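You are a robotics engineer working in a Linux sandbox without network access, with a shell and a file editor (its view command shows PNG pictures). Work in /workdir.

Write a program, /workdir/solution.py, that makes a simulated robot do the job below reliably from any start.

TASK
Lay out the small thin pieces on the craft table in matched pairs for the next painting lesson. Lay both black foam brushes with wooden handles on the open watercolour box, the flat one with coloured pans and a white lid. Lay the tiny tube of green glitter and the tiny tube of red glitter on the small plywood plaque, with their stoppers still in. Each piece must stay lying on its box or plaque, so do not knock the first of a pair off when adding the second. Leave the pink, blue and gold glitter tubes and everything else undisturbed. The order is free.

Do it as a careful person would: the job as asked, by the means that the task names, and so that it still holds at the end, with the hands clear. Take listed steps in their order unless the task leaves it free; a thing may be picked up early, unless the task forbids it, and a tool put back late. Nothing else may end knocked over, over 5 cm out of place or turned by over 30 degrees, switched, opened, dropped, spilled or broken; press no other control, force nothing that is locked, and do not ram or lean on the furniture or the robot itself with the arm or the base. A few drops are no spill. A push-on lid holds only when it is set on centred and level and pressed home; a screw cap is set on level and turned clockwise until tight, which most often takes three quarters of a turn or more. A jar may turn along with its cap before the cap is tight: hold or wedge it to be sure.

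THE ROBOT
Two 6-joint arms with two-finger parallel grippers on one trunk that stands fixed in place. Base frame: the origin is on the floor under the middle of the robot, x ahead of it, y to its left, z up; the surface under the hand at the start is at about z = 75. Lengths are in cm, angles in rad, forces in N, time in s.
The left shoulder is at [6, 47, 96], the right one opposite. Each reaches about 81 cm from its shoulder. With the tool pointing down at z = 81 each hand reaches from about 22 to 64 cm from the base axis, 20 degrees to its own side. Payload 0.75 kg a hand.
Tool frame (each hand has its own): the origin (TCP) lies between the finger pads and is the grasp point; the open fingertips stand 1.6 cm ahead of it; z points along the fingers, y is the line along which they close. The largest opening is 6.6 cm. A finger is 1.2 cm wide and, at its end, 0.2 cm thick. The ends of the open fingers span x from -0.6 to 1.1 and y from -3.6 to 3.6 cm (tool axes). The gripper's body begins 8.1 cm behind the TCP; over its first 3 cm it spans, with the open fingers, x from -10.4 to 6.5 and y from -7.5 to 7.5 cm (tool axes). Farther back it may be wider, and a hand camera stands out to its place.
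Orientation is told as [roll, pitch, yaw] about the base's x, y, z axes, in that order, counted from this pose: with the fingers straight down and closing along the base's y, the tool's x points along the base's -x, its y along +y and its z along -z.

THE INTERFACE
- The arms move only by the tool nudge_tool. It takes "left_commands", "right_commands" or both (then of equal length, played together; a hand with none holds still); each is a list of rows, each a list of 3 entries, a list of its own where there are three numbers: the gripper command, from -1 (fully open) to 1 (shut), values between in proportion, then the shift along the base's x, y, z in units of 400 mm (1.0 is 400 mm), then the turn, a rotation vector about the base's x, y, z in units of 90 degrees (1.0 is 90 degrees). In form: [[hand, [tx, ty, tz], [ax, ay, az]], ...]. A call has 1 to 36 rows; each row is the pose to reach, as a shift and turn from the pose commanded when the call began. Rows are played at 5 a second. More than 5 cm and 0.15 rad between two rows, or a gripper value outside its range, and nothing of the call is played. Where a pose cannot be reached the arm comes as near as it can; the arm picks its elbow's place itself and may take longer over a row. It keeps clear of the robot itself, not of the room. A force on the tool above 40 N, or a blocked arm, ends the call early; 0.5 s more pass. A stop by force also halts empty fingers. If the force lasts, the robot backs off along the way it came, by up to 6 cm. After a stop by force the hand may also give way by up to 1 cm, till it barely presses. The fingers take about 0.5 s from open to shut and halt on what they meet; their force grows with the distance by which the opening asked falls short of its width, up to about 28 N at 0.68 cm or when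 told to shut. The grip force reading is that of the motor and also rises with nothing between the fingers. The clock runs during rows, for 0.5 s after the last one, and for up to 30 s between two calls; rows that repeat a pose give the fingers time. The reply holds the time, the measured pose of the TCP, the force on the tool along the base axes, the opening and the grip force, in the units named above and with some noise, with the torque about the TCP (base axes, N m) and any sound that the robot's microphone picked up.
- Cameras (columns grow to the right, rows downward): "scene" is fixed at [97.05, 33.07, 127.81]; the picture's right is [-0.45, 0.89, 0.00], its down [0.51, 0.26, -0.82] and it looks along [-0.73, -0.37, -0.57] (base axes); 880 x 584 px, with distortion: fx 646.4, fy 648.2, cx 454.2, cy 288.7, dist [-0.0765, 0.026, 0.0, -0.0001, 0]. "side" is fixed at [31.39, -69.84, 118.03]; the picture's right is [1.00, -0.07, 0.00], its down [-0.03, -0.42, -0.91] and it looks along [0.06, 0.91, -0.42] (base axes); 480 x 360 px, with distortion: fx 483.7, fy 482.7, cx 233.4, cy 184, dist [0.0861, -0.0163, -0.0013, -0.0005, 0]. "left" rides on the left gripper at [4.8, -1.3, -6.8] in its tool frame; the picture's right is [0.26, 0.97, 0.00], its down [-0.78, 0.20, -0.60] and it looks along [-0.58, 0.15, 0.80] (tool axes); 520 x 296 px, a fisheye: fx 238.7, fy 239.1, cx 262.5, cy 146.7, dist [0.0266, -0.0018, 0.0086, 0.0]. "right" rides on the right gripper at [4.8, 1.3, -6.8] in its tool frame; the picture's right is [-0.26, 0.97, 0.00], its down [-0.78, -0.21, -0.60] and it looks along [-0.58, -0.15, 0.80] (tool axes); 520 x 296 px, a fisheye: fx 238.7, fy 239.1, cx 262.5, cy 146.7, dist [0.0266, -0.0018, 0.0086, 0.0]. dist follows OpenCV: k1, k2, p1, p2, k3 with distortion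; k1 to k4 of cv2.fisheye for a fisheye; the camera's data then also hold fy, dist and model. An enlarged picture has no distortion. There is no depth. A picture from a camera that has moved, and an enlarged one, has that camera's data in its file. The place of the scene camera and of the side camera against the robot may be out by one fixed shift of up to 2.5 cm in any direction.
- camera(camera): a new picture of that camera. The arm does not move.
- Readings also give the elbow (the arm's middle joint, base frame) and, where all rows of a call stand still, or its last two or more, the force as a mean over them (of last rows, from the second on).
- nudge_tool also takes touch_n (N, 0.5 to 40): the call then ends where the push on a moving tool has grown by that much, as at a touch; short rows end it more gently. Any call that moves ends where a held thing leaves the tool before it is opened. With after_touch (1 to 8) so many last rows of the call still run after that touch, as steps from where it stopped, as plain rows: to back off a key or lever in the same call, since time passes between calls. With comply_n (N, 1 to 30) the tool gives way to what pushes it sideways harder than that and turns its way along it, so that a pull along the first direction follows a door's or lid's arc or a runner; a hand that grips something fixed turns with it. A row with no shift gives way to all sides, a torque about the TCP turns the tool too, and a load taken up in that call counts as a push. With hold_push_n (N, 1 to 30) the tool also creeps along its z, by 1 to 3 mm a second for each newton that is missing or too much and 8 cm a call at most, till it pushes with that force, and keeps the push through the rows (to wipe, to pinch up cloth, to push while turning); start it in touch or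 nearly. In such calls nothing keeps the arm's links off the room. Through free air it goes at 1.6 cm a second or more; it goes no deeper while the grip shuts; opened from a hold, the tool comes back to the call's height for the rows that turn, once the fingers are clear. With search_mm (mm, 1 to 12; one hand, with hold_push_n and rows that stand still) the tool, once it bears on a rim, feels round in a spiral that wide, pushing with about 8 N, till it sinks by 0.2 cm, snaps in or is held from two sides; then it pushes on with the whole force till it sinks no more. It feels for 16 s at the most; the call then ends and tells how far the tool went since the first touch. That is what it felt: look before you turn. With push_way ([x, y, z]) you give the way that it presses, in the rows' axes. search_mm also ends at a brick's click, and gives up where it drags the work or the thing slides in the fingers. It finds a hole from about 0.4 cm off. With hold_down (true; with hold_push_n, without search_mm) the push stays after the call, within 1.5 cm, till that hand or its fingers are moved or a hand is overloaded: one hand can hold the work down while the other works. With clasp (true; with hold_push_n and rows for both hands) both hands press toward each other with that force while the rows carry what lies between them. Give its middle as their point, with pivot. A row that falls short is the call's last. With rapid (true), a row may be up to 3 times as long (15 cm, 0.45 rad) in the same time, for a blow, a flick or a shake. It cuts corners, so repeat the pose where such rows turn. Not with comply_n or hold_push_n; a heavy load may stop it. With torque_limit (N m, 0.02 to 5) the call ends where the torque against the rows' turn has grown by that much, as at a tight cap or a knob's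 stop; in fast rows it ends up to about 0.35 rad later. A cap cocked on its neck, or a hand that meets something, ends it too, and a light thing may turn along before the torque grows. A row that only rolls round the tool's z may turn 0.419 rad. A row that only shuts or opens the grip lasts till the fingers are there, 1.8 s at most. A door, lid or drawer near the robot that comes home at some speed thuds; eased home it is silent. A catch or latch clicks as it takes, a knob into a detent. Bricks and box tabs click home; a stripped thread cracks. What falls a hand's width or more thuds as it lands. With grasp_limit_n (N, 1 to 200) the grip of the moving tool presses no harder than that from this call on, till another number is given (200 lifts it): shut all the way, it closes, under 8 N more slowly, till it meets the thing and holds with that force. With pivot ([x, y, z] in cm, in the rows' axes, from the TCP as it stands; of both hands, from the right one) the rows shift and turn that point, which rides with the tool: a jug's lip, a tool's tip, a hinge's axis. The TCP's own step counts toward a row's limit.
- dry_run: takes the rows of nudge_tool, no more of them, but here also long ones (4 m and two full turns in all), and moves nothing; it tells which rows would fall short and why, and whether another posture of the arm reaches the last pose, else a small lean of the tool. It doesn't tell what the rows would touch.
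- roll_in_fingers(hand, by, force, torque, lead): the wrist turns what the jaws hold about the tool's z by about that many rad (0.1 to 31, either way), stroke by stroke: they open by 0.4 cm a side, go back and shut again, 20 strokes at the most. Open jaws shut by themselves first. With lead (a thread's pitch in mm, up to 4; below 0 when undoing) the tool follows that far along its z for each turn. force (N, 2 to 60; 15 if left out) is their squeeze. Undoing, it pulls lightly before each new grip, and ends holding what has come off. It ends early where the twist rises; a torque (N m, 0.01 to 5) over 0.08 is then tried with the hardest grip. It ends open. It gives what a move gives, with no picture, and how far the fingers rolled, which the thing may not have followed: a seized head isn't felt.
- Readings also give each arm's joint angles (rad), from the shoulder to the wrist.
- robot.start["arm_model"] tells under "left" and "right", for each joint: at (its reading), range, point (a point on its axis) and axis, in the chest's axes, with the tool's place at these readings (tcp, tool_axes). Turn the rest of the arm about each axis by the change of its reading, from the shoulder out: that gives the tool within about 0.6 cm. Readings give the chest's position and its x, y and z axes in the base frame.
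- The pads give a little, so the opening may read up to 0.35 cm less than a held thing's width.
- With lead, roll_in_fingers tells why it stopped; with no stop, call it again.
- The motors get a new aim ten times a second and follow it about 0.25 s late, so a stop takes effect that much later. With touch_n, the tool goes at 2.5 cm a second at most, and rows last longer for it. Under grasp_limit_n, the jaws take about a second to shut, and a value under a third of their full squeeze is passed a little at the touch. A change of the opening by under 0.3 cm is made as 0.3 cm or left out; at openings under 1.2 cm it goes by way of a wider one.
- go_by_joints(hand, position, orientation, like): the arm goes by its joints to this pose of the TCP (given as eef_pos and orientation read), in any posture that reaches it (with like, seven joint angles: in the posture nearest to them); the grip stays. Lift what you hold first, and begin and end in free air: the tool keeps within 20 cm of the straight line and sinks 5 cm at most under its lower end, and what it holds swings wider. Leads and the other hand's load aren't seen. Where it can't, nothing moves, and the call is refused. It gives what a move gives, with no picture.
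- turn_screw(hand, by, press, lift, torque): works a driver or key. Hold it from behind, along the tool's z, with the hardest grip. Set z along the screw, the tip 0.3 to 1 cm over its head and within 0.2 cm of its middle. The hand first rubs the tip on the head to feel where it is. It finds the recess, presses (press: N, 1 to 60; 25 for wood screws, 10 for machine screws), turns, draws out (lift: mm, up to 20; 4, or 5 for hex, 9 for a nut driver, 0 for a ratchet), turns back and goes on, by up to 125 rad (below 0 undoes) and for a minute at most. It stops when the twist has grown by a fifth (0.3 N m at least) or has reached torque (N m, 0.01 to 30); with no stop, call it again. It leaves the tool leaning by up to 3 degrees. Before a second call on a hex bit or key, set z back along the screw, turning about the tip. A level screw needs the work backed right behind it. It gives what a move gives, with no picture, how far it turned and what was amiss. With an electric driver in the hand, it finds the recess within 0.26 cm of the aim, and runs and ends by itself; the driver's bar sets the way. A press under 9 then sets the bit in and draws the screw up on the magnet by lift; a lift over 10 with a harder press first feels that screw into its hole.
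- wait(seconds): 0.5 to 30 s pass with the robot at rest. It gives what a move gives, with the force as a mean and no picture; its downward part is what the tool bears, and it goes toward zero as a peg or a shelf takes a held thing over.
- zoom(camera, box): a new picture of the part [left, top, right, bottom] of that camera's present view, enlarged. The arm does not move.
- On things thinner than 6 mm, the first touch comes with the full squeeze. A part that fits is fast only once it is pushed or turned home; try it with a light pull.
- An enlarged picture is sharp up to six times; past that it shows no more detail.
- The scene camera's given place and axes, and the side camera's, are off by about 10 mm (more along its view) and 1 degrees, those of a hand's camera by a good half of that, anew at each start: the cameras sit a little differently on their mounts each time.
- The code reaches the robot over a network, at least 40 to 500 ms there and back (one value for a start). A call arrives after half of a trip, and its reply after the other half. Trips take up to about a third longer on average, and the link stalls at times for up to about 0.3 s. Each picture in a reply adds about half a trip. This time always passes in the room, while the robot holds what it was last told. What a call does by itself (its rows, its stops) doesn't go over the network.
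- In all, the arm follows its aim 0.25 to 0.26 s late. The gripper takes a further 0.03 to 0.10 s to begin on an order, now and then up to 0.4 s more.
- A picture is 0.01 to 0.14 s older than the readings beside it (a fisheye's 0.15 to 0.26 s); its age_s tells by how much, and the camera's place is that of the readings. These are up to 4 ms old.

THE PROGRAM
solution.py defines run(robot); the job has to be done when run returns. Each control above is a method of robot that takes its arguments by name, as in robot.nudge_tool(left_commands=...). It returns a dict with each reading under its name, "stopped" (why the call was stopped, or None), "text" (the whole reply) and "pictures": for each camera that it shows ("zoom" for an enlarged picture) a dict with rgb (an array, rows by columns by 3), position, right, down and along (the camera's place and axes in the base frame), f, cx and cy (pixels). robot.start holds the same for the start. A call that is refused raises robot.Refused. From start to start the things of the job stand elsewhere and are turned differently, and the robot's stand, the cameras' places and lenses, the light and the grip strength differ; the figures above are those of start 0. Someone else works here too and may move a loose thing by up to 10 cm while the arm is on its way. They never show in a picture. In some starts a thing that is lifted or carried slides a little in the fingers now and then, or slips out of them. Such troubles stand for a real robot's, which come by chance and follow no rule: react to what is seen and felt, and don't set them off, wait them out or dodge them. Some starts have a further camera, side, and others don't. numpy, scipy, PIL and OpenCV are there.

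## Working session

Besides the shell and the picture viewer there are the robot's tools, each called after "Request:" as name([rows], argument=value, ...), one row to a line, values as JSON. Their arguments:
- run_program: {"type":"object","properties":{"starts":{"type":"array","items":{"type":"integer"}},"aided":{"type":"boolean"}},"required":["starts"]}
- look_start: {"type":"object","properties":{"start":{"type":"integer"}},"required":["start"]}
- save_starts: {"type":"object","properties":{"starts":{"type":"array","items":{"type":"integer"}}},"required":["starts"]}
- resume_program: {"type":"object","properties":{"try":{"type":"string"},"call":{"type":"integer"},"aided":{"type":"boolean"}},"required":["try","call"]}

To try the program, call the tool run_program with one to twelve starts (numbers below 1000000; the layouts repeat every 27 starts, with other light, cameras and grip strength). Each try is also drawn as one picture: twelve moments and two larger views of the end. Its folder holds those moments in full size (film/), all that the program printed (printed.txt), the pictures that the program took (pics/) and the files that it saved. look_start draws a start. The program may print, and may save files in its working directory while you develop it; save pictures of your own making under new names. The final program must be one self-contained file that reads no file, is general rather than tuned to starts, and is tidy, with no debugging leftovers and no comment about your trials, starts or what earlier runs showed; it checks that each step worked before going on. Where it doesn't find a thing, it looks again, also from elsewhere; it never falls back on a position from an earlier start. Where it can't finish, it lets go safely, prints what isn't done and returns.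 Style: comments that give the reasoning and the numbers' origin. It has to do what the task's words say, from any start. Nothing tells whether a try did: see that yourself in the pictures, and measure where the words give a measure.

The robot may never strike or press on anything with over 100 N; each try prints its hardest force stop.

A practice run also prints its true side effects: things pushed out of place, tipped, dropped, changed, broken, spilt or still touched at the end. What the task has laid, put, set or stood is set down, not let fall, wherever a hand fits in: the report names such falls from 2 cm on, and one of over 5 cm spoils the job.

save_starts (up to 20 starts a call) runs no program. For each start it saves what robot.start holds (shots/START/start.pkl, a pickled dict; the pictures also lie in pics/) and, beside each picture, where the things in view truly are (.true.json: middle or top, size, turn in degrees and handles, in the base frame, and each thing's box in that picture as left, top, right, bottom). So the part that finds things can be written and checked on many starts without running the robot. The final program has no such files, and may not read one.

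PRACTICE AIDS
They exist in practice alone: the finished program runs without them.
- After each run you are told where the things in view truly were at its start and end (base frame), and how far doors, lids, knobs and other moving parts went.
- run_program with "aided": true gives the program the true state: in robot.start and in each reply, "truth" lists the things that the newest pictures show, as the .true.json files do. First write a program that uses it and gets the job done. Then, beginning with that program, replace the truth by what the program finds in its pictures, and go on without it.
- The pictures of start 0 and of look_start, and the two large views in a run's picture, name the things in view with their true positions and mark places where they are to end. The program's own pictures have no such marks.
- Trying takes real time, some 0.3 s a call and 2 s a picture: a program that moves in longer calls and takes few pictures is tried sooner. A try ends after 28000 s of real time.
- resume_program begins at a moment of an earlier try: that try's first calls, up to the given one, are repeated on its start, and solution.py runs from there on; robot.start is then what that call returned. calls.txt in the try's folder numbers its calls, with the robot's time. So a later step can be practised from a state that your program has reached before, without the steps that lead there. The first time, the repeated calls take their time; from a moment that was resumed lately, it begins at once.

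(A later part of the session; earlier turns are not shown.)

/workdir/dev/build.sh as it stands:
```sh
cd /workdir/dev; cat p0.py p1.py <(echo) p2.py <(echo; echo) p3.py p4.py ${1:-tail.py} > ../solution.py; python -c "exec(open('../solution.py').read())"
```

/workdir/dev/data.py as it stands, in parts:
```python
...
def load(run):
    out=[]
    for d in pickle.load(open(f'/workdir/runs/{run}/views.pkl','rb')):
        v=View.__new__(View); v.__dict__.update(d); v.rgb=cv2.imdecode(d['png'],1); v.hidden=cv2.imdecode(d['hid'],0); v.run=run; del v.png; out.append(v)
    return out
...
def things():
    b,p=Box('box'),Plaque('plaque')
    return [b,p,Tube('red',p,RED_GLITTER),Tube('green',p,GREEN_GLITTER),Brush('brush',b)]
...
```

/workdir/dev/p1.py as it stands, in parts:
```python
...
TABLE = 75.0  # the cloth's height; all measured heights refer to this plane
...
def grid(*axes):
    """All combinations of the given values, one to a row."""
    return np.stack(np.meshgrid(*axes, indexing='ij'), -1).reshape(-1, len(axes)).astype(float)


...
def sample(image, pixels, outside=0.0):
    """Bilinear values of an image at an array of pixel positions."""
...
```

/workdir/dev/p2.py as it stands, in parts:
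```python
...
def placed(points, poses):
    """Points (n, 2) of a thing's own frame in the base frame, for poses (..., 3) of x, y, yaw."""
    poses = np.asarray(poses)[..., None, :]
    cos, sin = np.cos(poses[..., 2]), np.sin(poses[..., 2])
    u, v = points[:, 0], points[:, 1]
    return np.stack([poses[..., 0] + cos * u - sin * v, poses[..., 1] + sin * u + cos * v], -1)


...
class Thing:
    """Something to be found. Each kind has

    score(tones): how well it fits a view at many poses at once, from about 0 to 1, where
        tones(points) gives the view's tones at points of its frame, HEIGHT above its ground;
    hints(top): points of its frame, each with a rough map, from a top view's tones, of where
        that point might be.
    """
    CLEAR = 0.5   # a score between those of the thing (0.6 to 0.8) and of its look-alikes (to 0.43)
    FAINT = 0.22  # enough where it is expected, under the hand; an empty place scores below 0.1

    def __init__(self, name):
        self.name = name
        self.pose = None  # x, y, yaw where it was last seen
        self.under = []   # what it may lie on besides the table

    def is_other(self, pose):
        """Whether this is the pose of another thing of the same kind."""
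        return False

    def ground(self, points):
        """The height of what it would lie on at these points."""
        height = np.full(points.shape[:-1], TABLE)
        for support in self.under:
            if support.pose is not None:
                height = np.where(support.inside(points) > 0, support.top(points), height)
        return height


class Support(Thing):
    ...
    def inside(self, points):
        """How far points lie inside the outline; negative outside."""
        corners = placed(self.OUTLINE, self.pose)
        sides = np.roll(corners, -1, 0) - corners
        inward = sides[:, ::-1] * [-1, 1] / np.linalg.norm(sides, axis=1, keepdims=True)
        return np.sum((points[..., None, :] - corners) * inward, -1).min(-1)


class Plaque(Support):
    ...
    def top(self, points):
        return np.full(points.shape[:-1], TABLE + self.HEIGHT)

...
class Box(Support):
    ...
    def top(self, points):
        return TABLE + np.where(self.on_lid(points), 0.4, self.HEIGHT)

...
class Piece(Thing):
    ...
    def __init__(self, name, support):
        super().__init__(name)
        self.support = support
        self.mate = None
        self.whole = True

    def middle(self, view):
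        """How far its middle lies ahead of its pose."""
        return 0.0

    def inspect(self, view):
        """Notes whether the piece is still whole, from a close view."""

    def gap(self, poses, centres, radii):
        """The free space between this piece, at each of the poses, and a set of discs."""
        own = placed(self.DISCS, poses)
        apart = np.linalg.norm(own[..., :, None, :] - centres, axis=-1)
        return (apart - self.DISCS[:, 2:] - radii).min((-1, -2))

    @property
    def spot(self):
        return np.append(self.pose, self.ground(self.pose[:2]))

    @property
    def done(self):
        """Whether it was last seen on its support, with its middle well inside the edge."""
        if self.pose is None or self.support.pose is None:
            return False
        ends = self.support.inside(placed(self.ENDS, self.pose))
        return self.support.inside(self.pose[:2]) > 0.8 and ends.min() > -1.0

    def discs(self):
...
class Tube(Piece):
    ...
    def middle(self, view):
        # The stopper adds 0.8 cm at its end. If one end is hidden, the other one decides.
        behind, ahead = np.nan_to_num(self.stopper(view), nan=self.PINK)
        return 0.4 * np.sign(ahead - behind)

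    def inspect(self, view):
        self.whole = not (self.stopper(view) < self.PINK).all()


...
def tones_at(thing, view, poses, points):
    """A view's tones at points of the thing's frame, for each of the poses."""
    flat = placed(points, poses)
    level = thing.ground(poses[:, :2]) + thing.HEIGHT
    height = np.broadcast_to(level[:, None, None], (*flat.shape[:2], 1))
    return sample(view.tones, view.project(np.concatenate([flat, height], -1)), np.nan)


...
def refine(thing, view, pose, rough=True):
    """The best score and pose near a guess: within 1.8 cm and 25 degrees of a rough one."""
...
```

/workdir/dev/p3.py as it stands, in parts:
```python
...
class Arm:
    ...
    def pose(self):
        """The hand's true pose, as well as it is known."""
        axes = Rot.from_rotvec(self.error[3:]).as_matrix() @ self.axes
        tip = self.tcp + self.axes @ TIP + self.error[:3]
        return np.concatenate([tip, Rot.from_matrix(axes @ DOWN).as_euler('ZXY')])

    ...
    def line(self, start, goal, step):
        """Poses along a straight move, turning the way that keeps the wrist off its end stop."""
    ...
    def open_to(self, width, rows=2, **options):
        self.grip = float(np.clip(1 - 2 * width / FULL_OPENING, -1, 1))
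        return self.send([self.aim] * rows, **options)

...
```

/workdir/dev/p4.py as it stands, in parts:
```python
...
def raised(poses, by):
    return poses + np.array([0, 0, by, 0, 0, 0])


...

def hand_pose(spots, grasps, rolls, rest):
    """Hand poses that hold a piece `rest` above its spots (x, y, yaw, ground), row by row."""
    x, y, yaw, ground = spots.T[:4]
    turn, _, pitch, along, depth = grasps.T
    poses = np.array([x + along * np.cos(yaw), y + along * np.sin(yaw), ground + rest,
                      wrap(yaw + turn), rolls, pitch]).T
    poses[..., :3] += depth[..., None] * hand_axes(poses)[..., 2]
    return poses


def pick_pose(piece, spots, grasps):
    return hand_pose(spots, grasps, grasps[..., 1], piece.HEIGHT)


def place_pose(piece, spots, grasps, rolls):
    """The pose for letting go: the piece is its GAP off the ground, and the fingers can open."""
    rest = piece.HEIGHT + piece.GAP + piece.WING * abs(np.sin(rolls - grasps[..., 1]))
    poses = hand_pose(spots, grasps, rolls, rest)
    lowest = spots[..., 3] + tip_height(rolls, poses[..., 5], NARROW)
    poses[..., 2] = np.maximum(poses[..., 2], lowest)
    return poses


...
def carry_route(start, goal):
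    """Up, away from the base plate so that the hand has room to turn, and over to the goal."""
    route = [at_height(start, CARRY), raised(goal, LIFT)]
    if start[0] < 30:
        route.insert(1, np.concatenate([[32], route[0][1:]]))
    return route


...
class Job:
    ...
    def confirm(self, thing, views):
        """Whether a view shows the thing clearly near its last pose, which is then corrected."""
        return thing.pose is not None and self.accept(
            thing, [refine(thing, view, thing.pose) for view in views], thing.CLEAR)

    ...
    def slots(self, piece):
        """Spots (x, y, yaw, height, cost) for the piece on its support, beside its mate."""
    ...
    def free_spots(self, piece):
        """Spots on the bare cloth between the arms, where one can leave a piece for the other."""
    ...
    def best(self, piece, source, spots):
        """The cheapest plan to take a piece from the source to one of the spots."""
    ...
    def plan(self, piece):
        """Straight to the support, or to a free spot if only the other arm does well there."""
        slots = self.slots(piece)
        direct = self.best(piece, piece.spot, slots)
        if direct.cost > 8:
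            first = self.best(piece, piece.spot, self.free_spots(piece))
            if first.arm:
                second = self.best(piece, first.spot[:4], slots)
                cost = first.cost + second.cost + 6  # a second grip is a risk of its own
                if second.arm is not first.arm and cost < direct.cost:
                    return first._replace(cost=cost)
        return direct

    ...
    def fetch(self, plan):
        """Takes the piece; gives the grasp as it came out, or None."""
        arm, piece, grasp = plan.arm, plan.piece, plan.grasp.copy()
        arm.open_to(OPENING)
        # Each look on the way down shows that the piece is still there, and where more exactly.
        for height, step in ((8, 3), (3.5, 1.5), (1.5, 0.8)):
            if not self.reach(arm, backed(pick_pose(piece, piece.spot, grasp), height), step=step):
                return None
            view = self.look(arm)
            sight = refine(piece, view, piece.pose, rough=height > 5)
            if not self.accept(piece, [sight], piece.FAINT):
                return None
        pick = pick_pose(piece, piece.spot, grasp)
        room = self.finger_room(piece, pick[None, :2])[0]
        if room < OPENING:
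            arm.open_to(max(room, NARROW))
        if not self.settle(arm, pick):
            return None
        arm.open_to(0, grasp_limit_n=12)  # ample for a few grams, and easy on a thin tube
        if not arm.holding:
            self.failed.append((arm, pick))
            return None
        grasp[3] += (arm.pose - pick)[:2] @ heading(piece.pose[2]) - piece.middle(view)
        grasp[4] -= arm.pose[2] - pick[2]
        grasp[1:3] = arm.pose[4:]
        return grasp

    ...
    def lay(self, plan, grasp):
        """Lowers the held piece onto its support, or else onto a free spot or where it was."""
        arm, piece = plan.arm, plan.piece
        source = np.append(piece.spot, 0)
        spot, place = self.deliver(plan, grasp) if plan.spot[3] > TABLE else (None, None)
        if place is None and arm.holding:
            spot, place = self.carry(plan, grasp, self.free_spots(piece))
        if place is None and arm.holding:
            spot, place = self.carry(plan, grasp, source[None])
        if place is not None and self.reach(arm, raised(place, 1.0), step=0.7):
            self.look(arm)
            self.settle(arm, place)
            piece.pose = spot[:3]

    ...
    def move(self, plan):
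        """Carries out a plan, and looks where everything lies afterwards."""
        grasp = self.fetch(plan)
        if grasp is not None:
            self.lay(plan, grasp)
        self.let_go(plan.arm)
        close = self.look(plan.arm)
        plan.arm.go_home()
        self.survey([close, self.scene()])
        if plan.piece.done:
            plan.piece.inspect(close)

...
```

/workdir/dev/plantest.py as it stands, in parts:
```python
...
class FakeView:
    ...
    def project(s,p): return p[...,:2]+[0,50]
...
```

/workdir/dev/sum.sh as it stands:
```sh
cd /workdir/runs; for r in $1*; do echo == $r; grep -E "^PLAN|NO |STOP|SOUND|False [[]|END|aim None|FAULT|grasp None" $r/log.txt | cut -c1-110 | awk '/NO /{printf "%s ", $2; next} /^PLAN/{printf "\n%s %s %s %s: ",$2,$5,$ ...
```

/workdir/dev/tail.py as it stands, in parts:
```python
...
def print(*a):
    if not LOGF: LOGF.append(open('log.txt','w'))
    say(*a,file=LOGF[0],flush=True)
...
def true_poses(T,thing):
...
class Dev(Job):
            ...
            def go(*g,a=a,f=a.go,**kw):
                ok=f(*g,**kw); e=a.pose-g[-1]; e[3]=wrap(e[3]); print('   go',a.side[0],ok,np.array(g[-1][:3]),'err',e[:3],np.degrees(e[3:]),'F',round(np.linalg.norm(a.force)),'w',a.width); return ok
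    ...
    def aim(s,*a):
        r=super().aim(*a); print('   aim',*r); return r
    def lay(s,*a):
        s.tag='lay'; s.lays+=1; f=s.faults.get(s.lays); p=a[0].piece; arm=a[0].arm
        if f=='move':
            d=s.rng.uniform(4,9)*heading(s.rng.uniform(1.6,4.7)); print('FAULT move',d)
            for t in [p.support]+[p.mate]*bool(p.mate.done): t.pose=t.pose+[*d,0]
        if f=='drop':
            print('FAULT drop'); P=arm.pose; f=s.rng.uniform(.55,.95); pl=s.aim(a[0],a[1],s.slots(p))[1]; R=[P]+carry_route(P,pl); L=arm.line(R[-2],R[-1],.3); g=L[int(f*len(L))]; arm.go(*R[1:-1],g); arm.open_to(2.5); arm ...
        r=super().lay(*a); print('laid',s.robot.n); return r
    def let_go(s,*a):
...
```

```bash
cd /workdir/dev; mkdir -p bak/c5; cp p?.py tail.py bak/c5/; python - <<'E'
import re
p2=open('p2.py').read(); p4=open('p4.py').read()
def sub(s,a,b,n=1):
    assert s.count(a)==n,(a,s.count(a)); return s.replace(a,b)
p2=sub(p2,'''        self.pose = None  # x, y, yaw where it was last seen
        self.under = []   # what it may lie on besides the table
''','''        self.pose = None  # x, y, yaw where it was last seen
''')
p2=sub(p2,'''    def ground(self, points):
        """The height of what it would lie on at these points."""
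        height = np.full(points.shape[:-1], TABLE)
        for support in self.under:
            if support.pose is not None:
                height = np.where(support.inside(points) > 0, support.top(points), height)
        return height
''','''    def bed(self, poses):
        """The height of its underside at each of the poses."""
        return np.full(poses.shape[:-1], TABLE)
''')
p2=sub(p2,'''        self.mate = None
        self.whole = True

''','''        self.mate = None
        self.under = []  # what it may lie on besides the table
        self.whole = True

    def ground(self, points):
        """The height of the table or the support at these points."""
        height = np.full(points.shape[:-1], TABLE)
        for support in self.under:
            if support.pose is not None:
                height = np.where(support.inside(points) > 0, support.top(points), height)
        return height

    def bed(self, poses, along=0.0):
        """The height of its underside so far ahead of its middle; it may lean on an edge."""
        # Its very ends are left out, as they may seem to be over what they only lie against.
        us = np.linspace(-1, 1, 10) * (self.ENDS[1, 0] - 0.8)
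        heights = self.ground(placed(grid(us, [0]), poses))
        # A rod is at least as high as any straight line between two points of its ground.
        i, j = np.triu_indices(len(us), 1)
        part = (np.asarray(along)[..., None] - us[i]) / (us[j] - us[i])
        lines = heights[..., i] + part * (heights[..., j] - heights[..., i])
        return np.where((part >= 0) & (part <= 1), lines, TABLE).max(-1)

''')
p2=sub(p2,'''    @property
    def spot(self):
        return np.append(self.pose, self.ground(self.pose[:2]))

''','')
p2=sub(p2,"level = thing.ground(poses[:, :2]) + thing.HEIGHT","level = thing.bed(poses) + thing.HEIGHT")
p2=sub(p2,"points of its frame, HEIGHT above its ground;","points of its frame, HEIGHT above its bed;")
p4=sub(p4,'''def hand_pose(spots, grasps, rolls, rest):
    """Hand poses that hold a piece `rest` above its spots (x, y, yaw, ground), row by row."""
    x, y, yaw, ground = spots.T[:4]
    turn, _, pitch, along, depth = grasps.T
    poses = np.array([x + along * np.cos(yaw), y + along * np.sin(yaw), ground + rest,
''','''def hand_pose(spots, grasps, rolls, heights):
    """Hand poses that hold a piece at its spots (x, y, yaw) and its axis' heights, row by row."""
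    x, y, yaw = spots.T[:3]
    turn, _, pitch, along, depth = grasps.T
    poses = np.array([x + along * np.cos(yaw), y + along * np.sin(yaw), heights,
''')
p4=sub(p4,"    return hand_pose(spots, grasps, grasps[..., 1], piece.HEIGHT)","    return hand_pose(spots, grasps, grasps[..., 1], piece.bed(spots, grasps[..., 3]) + piece.HEIGHT)")
p4=sub(p4,"poses = hand_pose(spots, grasps, rolls, rest)","poses = hand_pose(spots, grasps, rolls, spots[..., 3] + rest)")
p4=sub(p4,"direct = self.best(piece, piece.spot, slots)","direct = self.best(piece, piece.pose, slots)")
p4=sub(p4,"self.best(piece, piece.spot, self.free_spots(piece))","self.best(piece, piece.pose, self.free_spots(piece))")
p4=sub(p4,"first.spot[:4]","first.spot[:3]")
p4=sub(p4,"pick_pose(piece, piece.spot, grasp)","pick_pose(piece, piece.pose, grasp)",2)
p4=sub(p4,"source = np.append(piece.spot, 0)","source = np.append(piece.pose, [piece.bed(piece.pose), 0])")
p4=sub(p4,"        if plan.piece.done:\n            plan.piece.inspect(close)","        if plan.piece.done and self.confirm(plan.piece, [close]):\n            plan.piece.inspect(close)")
open('p2.py','w').write(p2); open('p4.py','w').write(p4)
E
grep -n "\.spot\b" p?.py tail.py plantest.py; cat plantest.py; cat > t21.py <<'E'
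from data import *
b,p,r,g,br=things(); br.under=r.under=[b,p]
b.pose=np.array([55.47,8.56,3.46]); p.pose=np.array([51.79,-19.97,4.39])
q=np.array([48.21,13.46,4.32]); print(br.bed(q),br.bed(q,2.5),br.bed(np.tile(q,(3,1)),np.array([-2,0.3,2.5])), br.bed(np.array([54.89,13.59,3.37])), r.bed(np.array([52,-18.24,9.])), r.bed(np.array([32,-18.24,9.])))
t=time.time(); br.bed(np.tile(q,(729,1))); print(time.time()-t)
V=load('018_start182')
for v in V:
    if 230<=v.n<=260:
        s=refine(br,v,q); c=min(true_poses(v.truth,br),key=lambda c:np.linalg.norm(c[0][:2]-q[:2]),default=None)
        if c: print(v.n,v.side,round(s.score,2),s.pose-c[0],br.bed(s.pose)+.6,c[1]['centre'][2])
E
python t21.py
```

```text
p4.py:345:                second = self.best(piece, first.spot[:3], slots)
p4.py:366:        change = np.linalg.norm(spots[:, :2] - plan.spot[:2], axis=1)
p4.py:367:        change += 3 * abs(wrap(spots[:, 2] - plan.spot[2]))
p4.py:457:        spot, place = self.deliver(plan, grasp) if plan.spot[3] > TABLE else (None, None)
tail.py:70:        s.tag='fetch'; s.cur=plan.piece; print('PLAN',plan.piece.name,plan.arm.side,round(plan.cost,1),plan.grasp,plan.spot); g=super().fetch(plan); print('grasp',g,plan.arm.width); return g
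plantest.py:24:        spots=j.slots(plan.piece) if plan.spot[3]>TABLE else j.free_spots(plan.piece)
plantest.py:25:        pick=pick_pose(plan.piece,plan.piece.spot,plan.grasp); plan.arm.tcp,plan.arm.axes=plan.arm.tool_at(plan.arm.joints_for(pick))
import sys,time; sys.path.insert(0,'/workdir/dev')
exec(''.join(open(f'/workdir/dev/p{i}.py').read() for i in (1,2,3,4)))
from truth import *
np.set_printoptions(precision=1,suppress=True,linewidth=200)
class R: pass
class FakeView:
    def __init__(s,edge): s.tones=np.zeros((100,100,3),np.float32); s.tones[:,:int(edge)+1]=[-1,.3,.5]
    def project(s,p): return p[...,:2]+[0,50]
def mk(s):
    r=R(); r.start=start(s); j=Job(r); T=truth(s)
    j.arms[0].error[3:]=np.radians([-2.7,.5,3.3]); j.arms[1].error[3:]=np.radians([-2.4,0,3.2])
    get=lambda n:sorted([t for t in T if t['name']==n],key=lambda t:t['centre'][1])
    P=lambda t,o=0:np.array([*t['centre'][:2],np.radians(t['yaw']+o)])
    j.supports[0].pose=P(get('paint box')[0]); j.supports[1].pose=P(get('plywood plaque')[0])
    for p,t in zip(j.pieces,get('glitter tube')[:2]): p.pose=P(t,90)
    for p,t in zip(j.pieces[2:],get('foam brush')): p.pose=P(t)
    j.edge=j.pieces[0].pose[0]-11.7; j.views=[FakeView(j.edge)]
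    return j,T
def play(j,T):
    out=[]; caps=np.array([[*t['centre'][:2],t['foot_top_z'][1]] for t in T if 'marker' in t['name']]).reshape(-1,3)
    for _ in range(8):
        plan=j.next_plan()
        if plan is None: break
        spots=j.slots(plan.piece) if plan.spot[3]>TABLE else j.free_spots(plan.piece)
        pick=pick_pose(plan.piece,plan.piece.spot,plan.grasp); plan.arm.tcp,plan.arm.axes=plan.arm.tool_at(plan.arm.joints_for(pick))
        spot,pl=j.aim(plan,plan.grasp,spots)
        if pl is None: out.append('NOAIM'); break
        body=pl[:3]+HAND@hand_axes(pl).T
        cl=np.maximum(np.linalg.norm(body[:,None,:2]-caps[:,:2],axis=2),body[:,None,2]-caps[:,2]).min() if len(caps) else 99
        out.append(f"{plan.piece.name[0]}{plan.arm.side[0].upper()}{plan.cost:.0f}"+{75.0:' RELAY',75.4:' LID'}.get(round(spot[3],2),'')+(f' cl{cl:.1f}' if cl<4 else ''))
        plan.piece.pose=spot[:3].copy()
    return ' '.join(out)+('' if all(p.done for p in j.pieces) else ' UNDONE '+''.join(p.name[0] for p in j.pieces if not p.done))
if __name__=='__main__':
  rng=np.random.default_rng(int(sys.argv[1]))
  for s in range(27):
    j,T=mk(s); msg=''
    if int(sys.argv[1]):
        for k in range(200):
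            j,T=mk(s); th=[j.supports[0],j.supports[0],j.supports[1],j.pieces[0],j.pieces[1],j.pieces[2],j.pieces[3]][rng.integers(7)]
            th.pose=th.pose+[*(rng.uniform(5,10)*heading(rng.uniform(0,7))),rng.uniform(-.4,.4)]
            pts=lambda t:placed(t.DISCS if isinstance(t,Piece) else np.vstack([t.OUTLINE*k for k in(1,.6,.2)]+[(t.OUTLINE+np.roll(t.OUTLINE,1,0))/2]),t.pose)
            others=np.vstack([pts(t) for t in [*j.supports,*j.pieces] if t is not th]); big=np.array([t['centre'][:2] for t in T if t['name'] not in('foam brush','paint box','plywood plaque','glitter tube','stopper')]+[[j.edge+42,j.pieces[0].pose[1]+y] for y in(-8,0,8,16)])
            if pts(th)[:,0].min()>j.edge and cdist(pts(th),others).min()>3 and cdist(pts(th),big).min()>5 and np.hypot(*th.pose[:2])<64: break
        msg=f'{th.name[:8]} {th.pose}'
    t0=time.time(); r=play(j,T); print(s,msg,r,f'{time.time()-t0:.0f}s',flush=True)
76.305 76.45 [75.84 76.37 76.45] 76.45 75.6 75.0
0.002924680709838867
230 left 0.68 [-0.82 -0.7   6.3 ] 76.905 76.9
232 scene 0.74 [-0.29  0.43  6.34] 76.6875 76.9
235 left 0.46 [-1.32 -1.49  6.23] 77.05 76.9
237 left 0.38 [-0.79 -0.64  6.24] 76.905 76.9
239 left 0.3 [-1.33 -1.72  6.2 ] 77.05 76.9
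242 left 0.15 [-1.15 -0.96  6.25] 76.905 76.8
244 left 0.12 [-1.3  -1.51  6.24] 77.05 76.8
248 left 0.38 [-1.05 -1.32  6.32] 77.05 76.8
250 scene 0.74 [-0.29  0.42  6.35] 76.6875 76.8
253 left 0.73 [-0.82 -0.75  6.37] 76.905 76.8
255 left 0.65 [-0.91 -0.79  6.36] 76.905 76.8
257 left 0.55 [-0.65 -0.31  6.38] 76.905 76.8
260 left 0.55 [-0.57 -0.43  6.39] 76.905 76.8
```

```bash
cd /workdir/dev; python - <<'E'
p2=open('p2.py').read(); p4=open('p4.py').read()
def sub(s,a,b,n=1):
    assert s.count(a)==n,(a,s.count(a)); return s.replace(a,b)
p2=sub(p2,'''    def bed(self, poses):
        """The height of its underside at each of the poses."""
        return np.full(poses.shape[:-1], TABLE)
''','''    def bed(self, poses, along):
        """The height of its underside at these distances ahead of its middle, for each pose."""
        return np.full((len(poses), len(along)), TABLE)
''')
a=p2.index('    def bed(self, poses, along=0.0):'); b=p2.index('    def middle(self, view):\n        """How far')
p2=p2[:a]+'''    def bed(self, poses, along):
        # Its very ends are left out, as they may seem to be over what they only lie against.
        back, front = grid(*[np.linspace(0.1, 1, 5) * (self.ENDS[1, 0] - 0.8)] * 2).T
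        behind, ahead = (self.ground(placed(grid(us, [0]), poses)) for us in (-back, front))
        # It may lean on an edge: it rests on the two points that hold its middle highest.
        slopes = (ahead - behind) / (back + front)
        middles = behind + slopes * back
        best = middles.argmax(-1)[..., None]
        return np.take_along_axis(middles, best, -1) + along * np.take_along_axis(slopes, best, -1)

'''+p2[b:]
p2=sub(p2,'''    flat = placed(points, poses)
    level = thing.bed(poses) + thing.HEIGHT
    height = np.broadcast_to(level[:, None, None], (*flat.shape[:2], 1))
    return sample(view.tones, view.project(np.concatenate([flat, height], -1)), np.nan)
''','''    heights = thing.bed(poses, points[:, 0]) + thing.HEIGHT
    return sample(view.tones, view.project(np.dstack([placed(points, poses), heights])), np.nan)
''')
p4=sub(p4,"    return hand_pose(spots, grasps, grasps[..., 1], piece.bed(spots, grasps[..., 3]) + piece.HEIGHT)",
"    heights = piece.bed(spots, grasps[..., 3:4])[..., 0] + piece.HEIGHT\n    return hand_pose(spots, grasps, grasps[..., 1], heights)")
p4=sub(p4,"source = np.append(piece.pose, [piece.bed(piece.pose), 0])","source = np.concatenate([piece.pose, piece.bed(piece.pose, 0), [0]])")
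open('p2.py','w').write(p2); open('p4.py','w').write(p4)
E
sed -i 's/plan.piece.spot,plan.grasp/plan.piece.pose,plan.grasp/' plantest.py
cat > t21.py <<'E'
from data import *
b,p,r,g,br=things(); br.under=r.under=[b,p]
b.pose=np.array([55.47,8.56,3.46]); p.pose=np.array([51.79,-19.97,4.39])
q=np.array([48.21,13.46,4.32]); print(br.bed(q,0),br.bed(np.tile(q,(2,1)),np.array([-6,0.3,2.5])), br.bed(np.array([54.89,13.59,3.37]),0), r.bed(np.array([52,-18.24,9.]),0), r.bed(np.array([32,-18.24,9.]),0))
t=time.time(); br.bed(np.tile(q,(729,1)),np.zeros(60)); print(time.time()-t)
V=load('018_start182')
for v in V:
    if 230<=v.n<=260:
        s=refine(br,v,q); c=min(true_poses(v.truth,br),key=lambda c:np.linalg.norm(c[0][:2]-q[:2]),default=None)
        if c: print(v.n,v.side,round(s.score,2),s.pose-c[0],br.bed(s.pose,0)+.6,c[1]['centre'][2])
E
python t21.py
```

```text
[76.32] [[74.91 76.39 76.91]
 [74.91 76.39 76.91]] [76.45] [75.6] [75.]
0.013971567153930664
230 left 0.75 [-0.51 -0.09  6.29] [76.69] 76.9
232 scene 0.73 [-0.45  0.09  6.31] [76.69] 76.9
235 left 0.59 [-0.6  -0.11  6.29] [76.69] 76.9
237 left 0.56 [-0.48 -0.07  6.29] [76.69] 76.9
239 left 0.39 [-0.41  0.33  6.29] [76.69] 76.9
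242 left 0.13 [-1.37 -1.66  6.22] [77.05] 76.8
244 left 0.13 [-1.01 -1.    6.29] [76.92] 76.8
248 left 0.46 [-0.8  -0.56  6.3 ] [76.92] 76.8
250 scene 0.73 [-0.47  0.02  6.31] [76.69] 76.8
253 left 0.8 [-0.47 -0.07  6.31] [76.69] 76.8
255 left 0.78 [-0.5  -0.04  6.3 ] [76.69] 76.8
257 left 0.79 [-0.45 -0.05  6.32] [76.69] 76.8
260 left 0.7 [-0.47 -0.06  6.3 ] [76.92] 76.8
```

```bash
cd /workdir/dev; python - <<'E'
p2=open('p2.py').read()
a=p2.index('        back, front = grid('); b=p2.index('        best = middles.argmax')
p2=p2[:a]+'''        us = np.linspace(0.1, 1, 5) * (self.ENDS[1, 0] - 0.8)
        behind, ahead = (self.ground(placed(grid(side * us, [0]), poses)) for side in (-1, 1))
        # It may lean on an edge: it rests on the two points that hold its middle highest.
        i, j = np.indices((5, 5)).reshape(2, -1)
        slopes = (ahead[..., j] - behind[..., i]) / (us[i] + us[j])
        middles = behind[..., i] + slopes * us[i]
'''+p2[b:]
open('p2.py','w').write(p2)
E
python t21.py | head -8; (time python plantest.py 0) 2>&1 | tail -32; bash build.sh; grep -n "^FAULTS" tail.py
```

```text
[76.32] [[74.91 76.39 76.91]
 [74.91 76.39 76.91]] [76.45] [75.6] [75.]
0.0029633045196533203
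230 left 0.75 [-0.51 -0.09  6.29] [76.69] 76.9
232 scene 0.73 [-0.45  0.09  6.31] [76.69] 76.9
235 left 0.59 [-0.6  -0.11  6.29] [76.69] 76.9
237 left 0.56 [-0.48 -0.07  6.29] [76.69] 76.9
239 left 0.39 [-0.41  0.33  6.29] [76.69] 76.9
0  rR5 gR2 sL4 fL3 5s
1  rR6 gR2 fL1 sL1 5s
2  gR4 cl2.7 rR2 sL4 fL6 5s
3  gR4 cl3.7 rR2 fL5 sL3 5s
4  rR5 gR2 sL7 fL5 5s
5  gR5 rR2 sL7 fL6 5s
6  rR4 gR1 sL5 fL4 5s
7  rR4 gR2 sL5 fR5 5s
8  gR4 rR2 sL1 fL2 5s
9  rR3 gR2 sL3 fR5 5s
10  rR3 gR2 cl2.7 fL1 sL1 5s
11  rR3 gR2 cl2.7 fL10 sL9 8s
12  gR3 rR2 fR7 sL12 RELAY sR5 7s
13  rR2 gR1 fL1 sL1 5s
14  gR3 rR2 fL10 sL7 7s
15  rR4 gR2 fL3 sL3 4s
16  rR8 gR2 fL1 sL0 4s
17  gR4 rR2 fR5 sL9 RELAY sR3 7s
18  rR4 gR2 cl2.7 sL5 fL4 5s
19  gR4 rR2 sL8 fR4 7s
20  rR3 gR2 sL4 fL2 5s
21  gR4 rR2 fR5 sL7 5s
22  rR3 gR1 sL3 fR11 RELAY fL3 7s
23  gR4 rR2 sL7 fL6 6s
24  rR0 gR0 sL1 fR7 5s
25  rR4 gR2 sL15 fL9 8s
26  rR4 gR2 sL2 fL2 5s

real	2m30.479s
user	2m26.693s
sys	0m3.817s
5:FAULTS=['drop']*4
```

```bash
cd /workdir/dev; python - <<'E'
t=open('tail.py').read()
t=t.replace("FAULTS=['drop']*4","FAULTS=['edge']*4")
t=t.replace("        r=super().lay(*a); print('laid'","""        if f=='edge':
            print('FAULT edge'); P=arm.pose; pl=s.aim(a[0],a[1],s.slots(p))[1]; R=[P]+carry_route(P,pl); L=arm.line(R[-2],R[-1],.2); lim=s.rng.uniform(-2.5,0) if isinstance(p,Brush) else s.rng.uniform(-1,0); g=L[np.argmax(p.support.inside(L[:,:2])>lim)].copy(); arm.go(*R[1:-1],g); g[2]-=2; arm.go(g); arm.open_to(2.5); arm.go(raised(g,2)); arm.open_to(0)
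        r=super().lay(*a); print('laid'""")
open('tail.py','w').write(t)
E
bash build.sh
```

```text
(no output)
```

Request:
run_program(starts=[182,163,170,185,187,190], aided=true)

```text
start 182: the program ran to its end; ended at 690 s after 380 calls; force stops 0; side effects: none; picture: runs/019_start182/film.png
truly, at the start (base frame, cm): foam brush middle [36.2, 3.9, 75.6], turned 13.0 degrees; paint box middle [56.1, 8.4, 75.8], turned -162.0 degrees; foam brush middle [36.3, 22.3, 75.6], turned -27.0 degrees; glitter tube middle [40.6, -10.1, 75.6], turned -170.0 degrees; plywood plaque middle [52.3, -20.2, 75.3], turned -109.0 degrees; glitter tube middle [39.7, -20.2, 75.6], turned 165.0 degrees; stopper middle [39.3, -22.4, 75.7], turned 165.0 degrees; stopper middle [41.3, -12.3, 75.7], turned -170.0 degrees; lemon yellow marker cap middle [68.0, -25.7, 83.8], turned -175.0 degrees; white marker cap middle [68.7, -23.1, 83.9], turned 165.0 degrees; sponge middle [57.5, 24.0, 76.6]; cotton boll middle [64.8, -31.3, 79.1], turned 180.0 degrees; grey marker cap middle [69.3, -28.6, 84.5], turned -116.0 degrees; small cotton boll middle [63.7, -34.1, 78.8], turned 180.0 degrees; bunny tail middle [65.4, -32.7, 79.9], turned 180.0 degrees; statice sprig middle [64.1, -35.1, 79.3], turned 180.0 degrees
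truly, at the end (base frame, cm): foam brush middle [53.9, 14.1, 77.0], turned -165.0 degrees; paint box middle [55.3, 9.3, 75.8], turned -166.0 degrees; foam brush middle [54.4, 10.8, 77.0], turned -164.0 degrees; glitter tube middle [51.3, -21.2, 76.2], turned -109.0 degrees; plywood plaque middle [52.3, -20.2, 75.3], turned -109.0 degrees; glitter tube middle [52.5, -18.2, 76.2], turned -117.0 degrees; stopper middle [49.2, -20.4, 76.3], turned -109.0 degrees; white paint jar lid middle [58.0, 37.0, 79.7], turned -90.0 degrees; white paint jar middle [58.0, 37.0, 77.5], turned -90.0 degrees; pink paint jar lid middle [58.0, 45.0, 79.7], turned -90.0 degrees; sponge middle [57.5, 24.0, 76.6]; stopper middle [54.6, -19.0, 76.3], turned -117.0 degrees; pink paint jar middle [58.0, 45.0, 77.5], turned -90.0 degrees; small cotton boll middle [63.7, -34.1, 78.8], turned 180.0 degrees; statice sprig middle [64.1, -35.1, 79.3], turned 180.0 degrees; bunny tail middle [65.4, -32.7, 79.9], turned 180.0 degrees
END [1, 1, 1, 1] [1, 1, 1, 1]

start 163: the program ran to its end; ended at 562 s after 313 calls; force stops 0; side effects: none; picture: runs/019_start163/film.png
truly, at the start (base frame, cm): foam brush middle [31.0, 7.7, 75.6], turned -99.0 degrees; paint box middle [48.5, 12.3, 75.8], turned -104.0 degrees; foam brush middle [28.1, 22.2, 75.6], turned 136.0 degrees; glitter tube middle [35.6, -5.1, 75.6], turned -170.0 degrees; plywood plaque middle [52.5, -6.3, 75.3], turned -44.0 degrees; glitter tube middle [34.7, -15.2, 75.6], turned 165.0 degrees; stopper middle [36.3, -7.3, 75.7], turned -170.0 degrees; stopper middle [34.3, -17.4, 75.7], turned 165.0 degrees; sponge middle [52.5, 29.0, 76.6]; white marker cap middle [63.7, -18.1, 83.9], turned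 165.0 degrees; lemon yellow marker cap middle [63.0, -20.7, 83.8], turned -175.0 degrees; pale pink marker cap middle [66.1, -16.4, 84.0], turned 7.0 degrees; grey marker cap middle [64.3, -23.6, 84.5], turned -116.0 degrees; clay-filled pot middle [62.8, -3.3, 77.0], turned 30.0 degrees; cotton boll middle [59.8, -26.3, 79.1], turned 180.0 degrees; royal blue marker cap middle [66.5, -21.4, 85.8], turned 3.0 degrees
truly, at the end (base frame, cm): foam brush middle [44.9, 13.3, 77.0], turned 62.0 degrees; paint box middle [48.9, 10.5, 75.8], turned -121.0 degrees; foam brush middle [47.6, 11.5, 77.0], turned -119.0 degrees; glitter tube middle [53.3, -7.3, 76.2], turned 102.0 degrees; plywood plaque middle [53.1, -5.9, 75.3], turned -47.0 degrees; glitter tube middle [52.5, -4.1, 76.2], turned -82.0 degrees; white paint jar lid middle [53.0, 42.0, 79.7], turned -90.0 degrees; sponge middle [52.5, 29.0, 76.6]; white paint jar middle [53.0, 42.0, 77.5], turned -90.0 degrees; statice sprig middle [59.1, -30.1, 79.3], turned 180.0 degrees; small cotton boll middle [58.7, -29.1, 78.8], turned 180.0 degrees; pink paint jar lid middle [53.0, 50.0, 79.7], turned -90.0 degrees; bunny tail middle [60.4, -27.7, 79.9], turned 180.0 degrees; seed head middle [60.6, -30.4, 79.4], turned 180.0 degrees; cotton boll middle [59.8, -26.3, 79.1], turned 180.0 degrees; pink paint jar middle [53.0, 50.0, 77.5], turned -90.0 degrees
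END [1, 1, 1, 1] [1, 1, 1, 1]

start 170: the program ran to its end; ended at 560 s after 287 calls; force stops 0; side effects: none; picture: runs/019_start170/film.png
truly, at the start (base frame, cm): foam brush middle [29.6, -6.6, 75.6], turned -102.0 degrees; paint box middle [47.0, 2.6, 75.8], turned 177.0 degrees; foam brush middle [31.0, 12.5, 75.6], turned 49.0 degrees; glitter tube middle [35.6, -10.1, 75.6], turned -170.0 degrees; plywood plaque middle [51.2, -13.7, 75.3], turned -64.0 degrees; glitter tube middle [34.7, -20.2, 75.6], turned 165.0 degrees; lemon yellow marker cap middle [63.0, -25.7, 83.8], turned -175.0 degrees; grey marker cap middle [64.3, -28.6, 84.5], turned -116.0 degrees; white marker cap middle [63.7, -23.1, 83.9], turned 165.0 degrees; bunny tail middle [60.4, -32.7, 79.9], turned 180.0 degrees; cotton boll middle [59.8, -31.3, 79.1], turned 180.0 degrees; royal blue marker cap middle [66.5, -26.4, 85.8], turned 3.0 degrees; statice sprig middle [59.1, -35.1, 79.3], turned 180.0 degrees; small cotton boll middle [58.7, -34.1, 78.8], turned 180.0 degrees; mint marker cap middle [65.6, -30.2, 84.2], turned -126.0 degrees; lilac marker cap middle [66.9, -27.6, 85.8], turned 160.0 degrees
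truly, at the end (base frame, cm): foam brush middle [45.6, 4.1, 77.1], turned -6.0 degrees; paint box middle [47.0, 2.6, 75.8], turned 177.0 degrees; foam brush middle [47.0, 7.3, 77.0], turned 175.0 degrees; glitter tube middle [51.4, -15.3, 76.2], turned 63.0 degrees; plywood plaque middle [51.2, -13.7, 75.3], turned -64.0 degrees; glitter tube middle [51.5, -11.9, 76.2], turned -116.0 degrees; white paint jar lid middle [53.0, 37.0, 79.7], turned -90.0 degrees; white paint jar middle [53.0, 37.0, 77.5], turned -90.0 degrees; sponge middle [52.5, 24.0, 76.6]; pink paint jar lid middle [53.0, 45.0, 79.7], turned -90.0 degrees; small cotton boll middle [58.7, -34.1, 78.8], turned 180.0 degrees; statice sprig middle [59.1, -35.1, 79.3], turned 180.0 degrees; pink paint jar middle [53.0, 45.0, 77.5], turned -90.0 degrees; bunny tail middle [60.4, -32.7, 79.9], turned 180.0 degrees; cotton boll middle [59.8, -31.3, 79.1], turned 180.0 degrees; stopper middle [49.3, -14.5, 76.3], turned 63.0 degrees
END [1, 1, 1, 1] [1, 1, 1, 1]

start 185: the program ran to its end; ended at 503 s after 283 calls; force stops 0; side effects: none; picture: runs/019_start185/film.png
truly, at the start (base frame, cm): foam brush middle [26.8, -4.1, 75.6], turned -86.0 degrees; paint box middle [46.6, 2.2, 75.8], turned 98.0 degrees; foam brush middle [27.3, 30.3, 75.6], turned 32.0 degrees; glitter tube middle [35.6, -10.1, 75.6], turned -170.0 degrees; plywood plaque middle [51.2, -22.1, 75.3], turned 29.0 degrees; glitter tube middle [34.7, -20.2, 75.6], turned 165.0 degrees; sponge middle [52.5, 24.0, 76.6]; stopper middle [34.3, -22.4, 75.7], turned 165.0 degrees; lemon yellow marker cap middle [63.0, -25.7, 83.8], turned -175.0 degrees; white marker cap middle [63.7, -23.1, 83.9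], turned 165.0 degrees; grey marker cap middle [64.3, -28.6, 84.5], turned -116.0 degrees; stopper middle [36.3, -12.3, 75.7], turned -170.0 degrees; bunny tail middle [60.4, -32.7, 79.9], turned 180.0 degrees; cotton boll middle [59.8, -31.3, 79.1], turned 180.0 degrees; statice sprig middle [59.1, -35.1, 79.3], turned 180.0 degrees; small cotton boll middle [58.7, -34.1, 78.8], turned 180.0 degrees
truly, at the end (base frame, cm): foam brush middle [48.1, 1.9, 77.1], turned -84.0 degrees; paint box middle [46.7, 2.2, 75.8], turned 97.0 degrees; foam brush middle [51.4, 2.5, 77.0], turned 96.0 degrees; glitter tube middle [49.0, -22.1, 76.2], turned 38.0 degrees; plywood plaque middle [51.5, -22.4, 75.3], turned 31.0 degrees; glitter tube middle [52.1, -21.2, 76.2], turned 40.0 degrees; white paint jar lid middle [53.0, 37.0, 79.7], turned -90.0 degrees; stopper middle [47.6, -20.4, 76.2], turned 38.0 degrees; white paint jar middle [53.0, 37.0, 77.5], turned -90.0 degrees; pink paint jar lid middle [53.0, 45.0, 79.7], turned -90.0 degrees; sponge middle [52.5, 24.0, 76.6]; stopper middle [50.5, -19.6, 76.3], turned 40.0 degrees; small cotton boll middle [58.7, -34.1, 78.8], turned 180.0 degrees; statice sprig middle [59.1, -35.1, 79.3], turned 180.0 degrees; pink paint jar middle [53.0, 45.0, 77.5], turned -90.0 degrees; bunny tail middle [60.4, -32.7, 79.9], turned 180.0 degrees
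END [1, 1, 1, 1] [1, 1, 1, 1]

start 187: the program ran to its end; ended at 656 s after 320 calls; force stops 1, the hardest at 40 N; side effects: none; picture: runs/019_start187/film.png
truly, at the start (base frame, cm): foam brush middle [36.1, 2.8, 75.6], turned 21.0 degrees; paint box middle [57.3, 6.5, 75.8], turned 101.0 degrees; foam brush middle [31.7, 25.7, 75.6], turned 23.0 degrees; glitter tube middle [40.6, -10.1, 75.6], turned -170.0 degrees; plywood plaque middle [54.9, -23.2, 75.3], turned -168.0 degrees; glitter tube middle [39.7, -20.2, 75.6], turned 165.0 degrees; stopper middle [39.3, -22.4, 75.7], turned 165.0 degrees; stopper middle [41.3, -12.3, 75.7], turned -170.0 degrees; sponge middle [57.5, 24.0, 76.6]; lemon yellow marker cap middle [68.0, -25.7, 83.8], turned -175.0 degrees; white marker cap middle [68.7, -23.1, 83.9], turned 165.0 degrees; small cotton boll middle [63.7, -34.1, 78.8], turned 180.0 degrees; cotton boll middle [64.8, -31.3, 79.1], turned 180.0 degrees; statice sprig middle [64.1, -35.1, 79.3], turned 180.0 degrees; bunny tail middle [65.4, -32.7, 79.9], turned 180.0 degrees; grey marker cap middle [69.3, -28.6, 84.5], turned -116.0 degrees
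truly, at the end (base frame, cm): foam brush middle [59.1, 8.4, 77.0], turned 98.0 degrees; paint box middle [57.3, 6.5, 75.8], turned 101.0 degrees; foam brush middle [62.3, 9.8, 77.4], turned -81.0 degrees; glitter tube middle [49.5, -27.7, 76.2], turned 56.0 degrees; plywood plaque middle [47.4, -29.9, 75.3], turned -171.0 degrees; glitter tube middle [46.4, -30.3, 76.2], turned -124.0 degrees; stopper middle [44.5, -29.0, 76.3], turned -124.0 degrees; stopper middle [47.6, -26.5, 76.2], turned 56.0 degrees; white paint jar lid middle [58.0, 37.0, 79.7], turned -90.0 degrees; white paint jar middle [58.0, 37.0, 77.5], turned -90.0 degrees; sponge middle [57.5, 24.0, 76.6]; pink paint jar lid middle [58.0, 45.0, 79.7], turned -90.0 degrees; pink paint jar middle [58.0, 45.0, 77.5], turned -90.0 degrees; small cotton boll middle [63.7, -34.1, 78.8], turned 180.0 degrees; statice sprig middle [64.1, -35.1, 79.3], turned 180.0 degrees; bunny tail middle [65.4, -32.7, 79.9], turned 180.0 degrees
END [1, 1, 1, 1] [1, 1, 1, 1]

start 190: the program ran to its end; ended at 532 s after 312 calls; force stops 0; side effects: none; picture: runs/019_start190/film.png
truly, at the start (base frame, cm): foam brush middle [31.0, 7.7, 75.6], turned -99.0 degrees; paint box middle [48.5, 12.3, 75.8], turned -104.0 degrees; foam brush middle [28.1, 22.2, 75.6], turned 136.0 degrees; glitter tube middle [35.6, -5.1, 75.6], turned -170.0 degrees; plywood plaque middle [52.5, -6.3, 75.3], turned -44.0 degrees; glitter tube middle [34.7, -15.2, 75.6], turned 165.0 degrees; stopper middle [36.3, -7.3, 75.7], turned -170.0 degrees; stopper middle [34.3, -17.4, 75.7], turned 165.0 degrees; white marker cap middle [63.7, -18.1, 83.9], turned 165.0 degrees; lemon yellow marker cap middle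 [63.0, -20.7, 83.8], turned -175.0 degrees; sponge middle [52.5, 29.0, 76.6]; pale pink marker cap middle [66.1, -16.4, 84.0], turned 7.0 degrees; cotton boll middle [59.8, -26.3, 79.1], turned 180.0 degrees; grey marker cap middle [64.3, -23.6, 84.5], turned -116.0 degrees; clay-filled pot middle [62.8, -3.3, 77.0], turned 30.0 degrees; small cotton boll middle [58.7, -29.1, 78.8], turned 180.0 degrees
truly, at the end (base frame, cm): foam brush middle [43.9, 13.6, 77.0], turned -103.0 degrees; paint box middle [48.5, 12.3, 75.8], turned -104.0 degrees; foam brush middle [47.2, 13.7, 77.4], turned 78.0 degrees; glitter tube middle [51.9, -7.6, 76.2], turned 110.0 degrees; plywood plaque middle [52.5, -6.4, 75.3], turned -44.0 degrees; glitter tube middle [51.7, -4.4, 76.2], turned 108.0 degrees; white paint jar lid middle [53.0, 42.0, 79.7], turned -90.0 degrees; sponge middle [52.5, 29.0, 76.6]; white paint jar middle [53.0, 42.0, 77.5], turned -90.0 degrees; statice sprig middle [59.1, -30.1, 79.3], turned 180.0 degrees; small cotton boll middle [58.7, -29.1, 78.8], turned 180.0 degrees; pink paint jar lid middle [53.0, 50.0, 79.7], turned -90.0 degrees; bunny tail middle [60.4, -27.7, 79.9], turned 180.0 degrees; seed head middle [60.6, -30.4, 79.4], turned 180.0 degrees; cotton boll middle [59.8, -26.3, 79.1], turned 180.0 degrees; pink paint jar middle [53.0, 50.0, 77.5], turned -90.0 degrees
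END [1, 1, 1, 1] [1, 1, 1, 1]
```

```bash
cd /workdir/dev && bash sum.sh 019; python ev.py '019*'
```

```text
== 019_start163

green right 5.7 : <FAULT edge> green green 
red right 5.9 : 
green right 8.6 : <FAULT edge> 
green right 7.4 : green <grasp None 2.81> 
green right 7.6 : 
first left 0.6 : first <grasp None 2.81> first first 
second left 0.6 : <FAULT edge> second second 
second left 3.2 : 
first left 1.1 : <FAULT edge> first first 
first left 3.1 : <END [('red glitter tube', True), ('green glitter tube', True), ('first foam brush', True), ('second foam brush> 
== 019_start170

green right 3.9 : <FAULT edge> green green 
red right 6.7 : 
green right 7.1 : <FAULT edge> 
green right 5.7 : 
second left 1.2 : <FAULT edge> second second 
second left 1.5 : 
first left 1.6 : <FAULT edge> first first 
first left 9.9 : first <grasp None 2.81> first first 
first left 1.6 : <END [('red glitter tube', True), ('green glitter tube', True), ('first foam brush', True), ('second foam brush> 
== 019_start182

red right 2.9 : <FAULT edge> red second red 
red right 4.9 : second 
green right 2.2 : <FAULT edge> green second green 
green right 3.6 : second 
first left 3.8 : <FAULT edge> first second first 
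second left 4.9 : 
first left 11.9 : <FAULT edge> 
first left 11.3 : first <grasp None 2.79> 
first left 11.4 : first <grasp None 2.79> 
first left 11.4 : first <grasp None 2.79> 
first left 11.5 : first <grasp None 2.79> 
first left 11.5 : first <grasp None 2.79> 
first left 11.5 : first <grasp None 2.79> 
first left 11.4 : first <grasp None 2.79> 
first left 11.8 : <END [('red glitter tube', True), ('green glitter tube', True), ('first foam brush', True), ('second foam brush> 
== 019_start185

green right 3.6 : <FAULT edge> green green 
red right 6.4 : 
green right 6.0 : <FAULT edge> 
green right 8.7 : 
second left 5.3 : <FAULT edge> second second 
second left 7.2 : plaque red second 
first left 4.2 : <FAULT edge> plaque red first first 
first left 3.1 : plaque red first <END [('red glitter tube', True), ('green glitter tube', True), ('first foam brush', True), ('second foam brush> 
== 019_start187

red right 4.5 : <grasp None 2.55> 
green right 4.6 : <FAULT edge> plaque green plaque green 
red right 4.2 : <STOP 91 stopped in row 5 (right hand): the force on the tool passed its limit at 40 N (the readings are from a> < go r False [ 39.65 -18.41 75.26] err [-0.01 -0.17 0.54] [-0.21 0.12 0.18] F 7 w 2.66> <grasp None 2.66> 
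red right 4.4 : 
green right 2.2 : <FAULT edge> green green 
green right 8.2 : 
first left 15.1 : <FAULT edge> first first 
second left 16.3 : 
first left 18.4 : <FAULT edge> 
first left 18.3 : <END [('red glitter tube', True), ('green glitter tube', True), ('first foam brush', True), ('second foam brush> 
== 019_start190

green right 6.1 : <FAULT edge> green green 
red right 6.1 : second 
green right 6.1 : <FAULT edge> second 
green right 7.5 : second 
first left 0.5 : <FAULT edge> first second first 
first left 0.5 : second 
second left 1.2 : <FAULT edge> second second 
second left 1.2 : second <END [('red glitter tube', True), ('green glitter tube', True), ('first foam brush', True), ('second foam brush> 
019_start163 r fall 0.4 moved 0.1 in 2.1/0.2 st2.4 | r fall 0.7 moved 0.0 in 2.2/0.3 st2.2 | b fall 0.9 moved 0.1 in 4.9/1.7 | b fall 0.3 moved 0.1 in 1.8/1.5
019_start170 r fall 0.5 moved 0.1 in 1.9/0.4 st2.2 | r fall 0.7 moved 0.4 in 2.5/0.9 st2.2 | b fall 0.5 moved 0.1 in 2.0/1.6 | b fall 0.2 moved 0.0 in 5.3/0.4
019_start182 r fall 1.0 moved 0.7 in 2.4/0.2 st2.3 | r fall 0.7 moved 0.0 in 2.4/0.1 st2.2 | b fall 0.2 moved 0.0 in 1.7/1.6 | b fall 0.6 moved 0.1 in 5.0/1.3
019_start185 r fall 0.7 moved 0.1 in 2.2/0.1 st2.2 | r fall 0.6 moved 0.6 in 1.5/-0.8 st2.2 | b fall 1.1 moved 0.4 in 1.9/1.5 | b fall 0.3 moved 0.1 in 5.3/1.4
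019_start187 r fall 0.5 moved 0.1 in 2.7/1.2 st2.2 | r fall 0.7 moved 0.4 in 1.2/-0.3 st2.2 | b fall 1.0 moved 0.4 in 4.6/0.4 | b fall 0.9 moved 0.3 in 1.2/-0.4
019_start190 r fall 0.6 moved 0.1 in 2.1/0.2 st2.3 | r fall 0.5 moved 0.0 in 1.7/-0.3 st2.3 | b fall 0.3 moved 0.1 in 1.9/1.7 | b fall 0.5 moved 0.0 in 5.1/0.8
```

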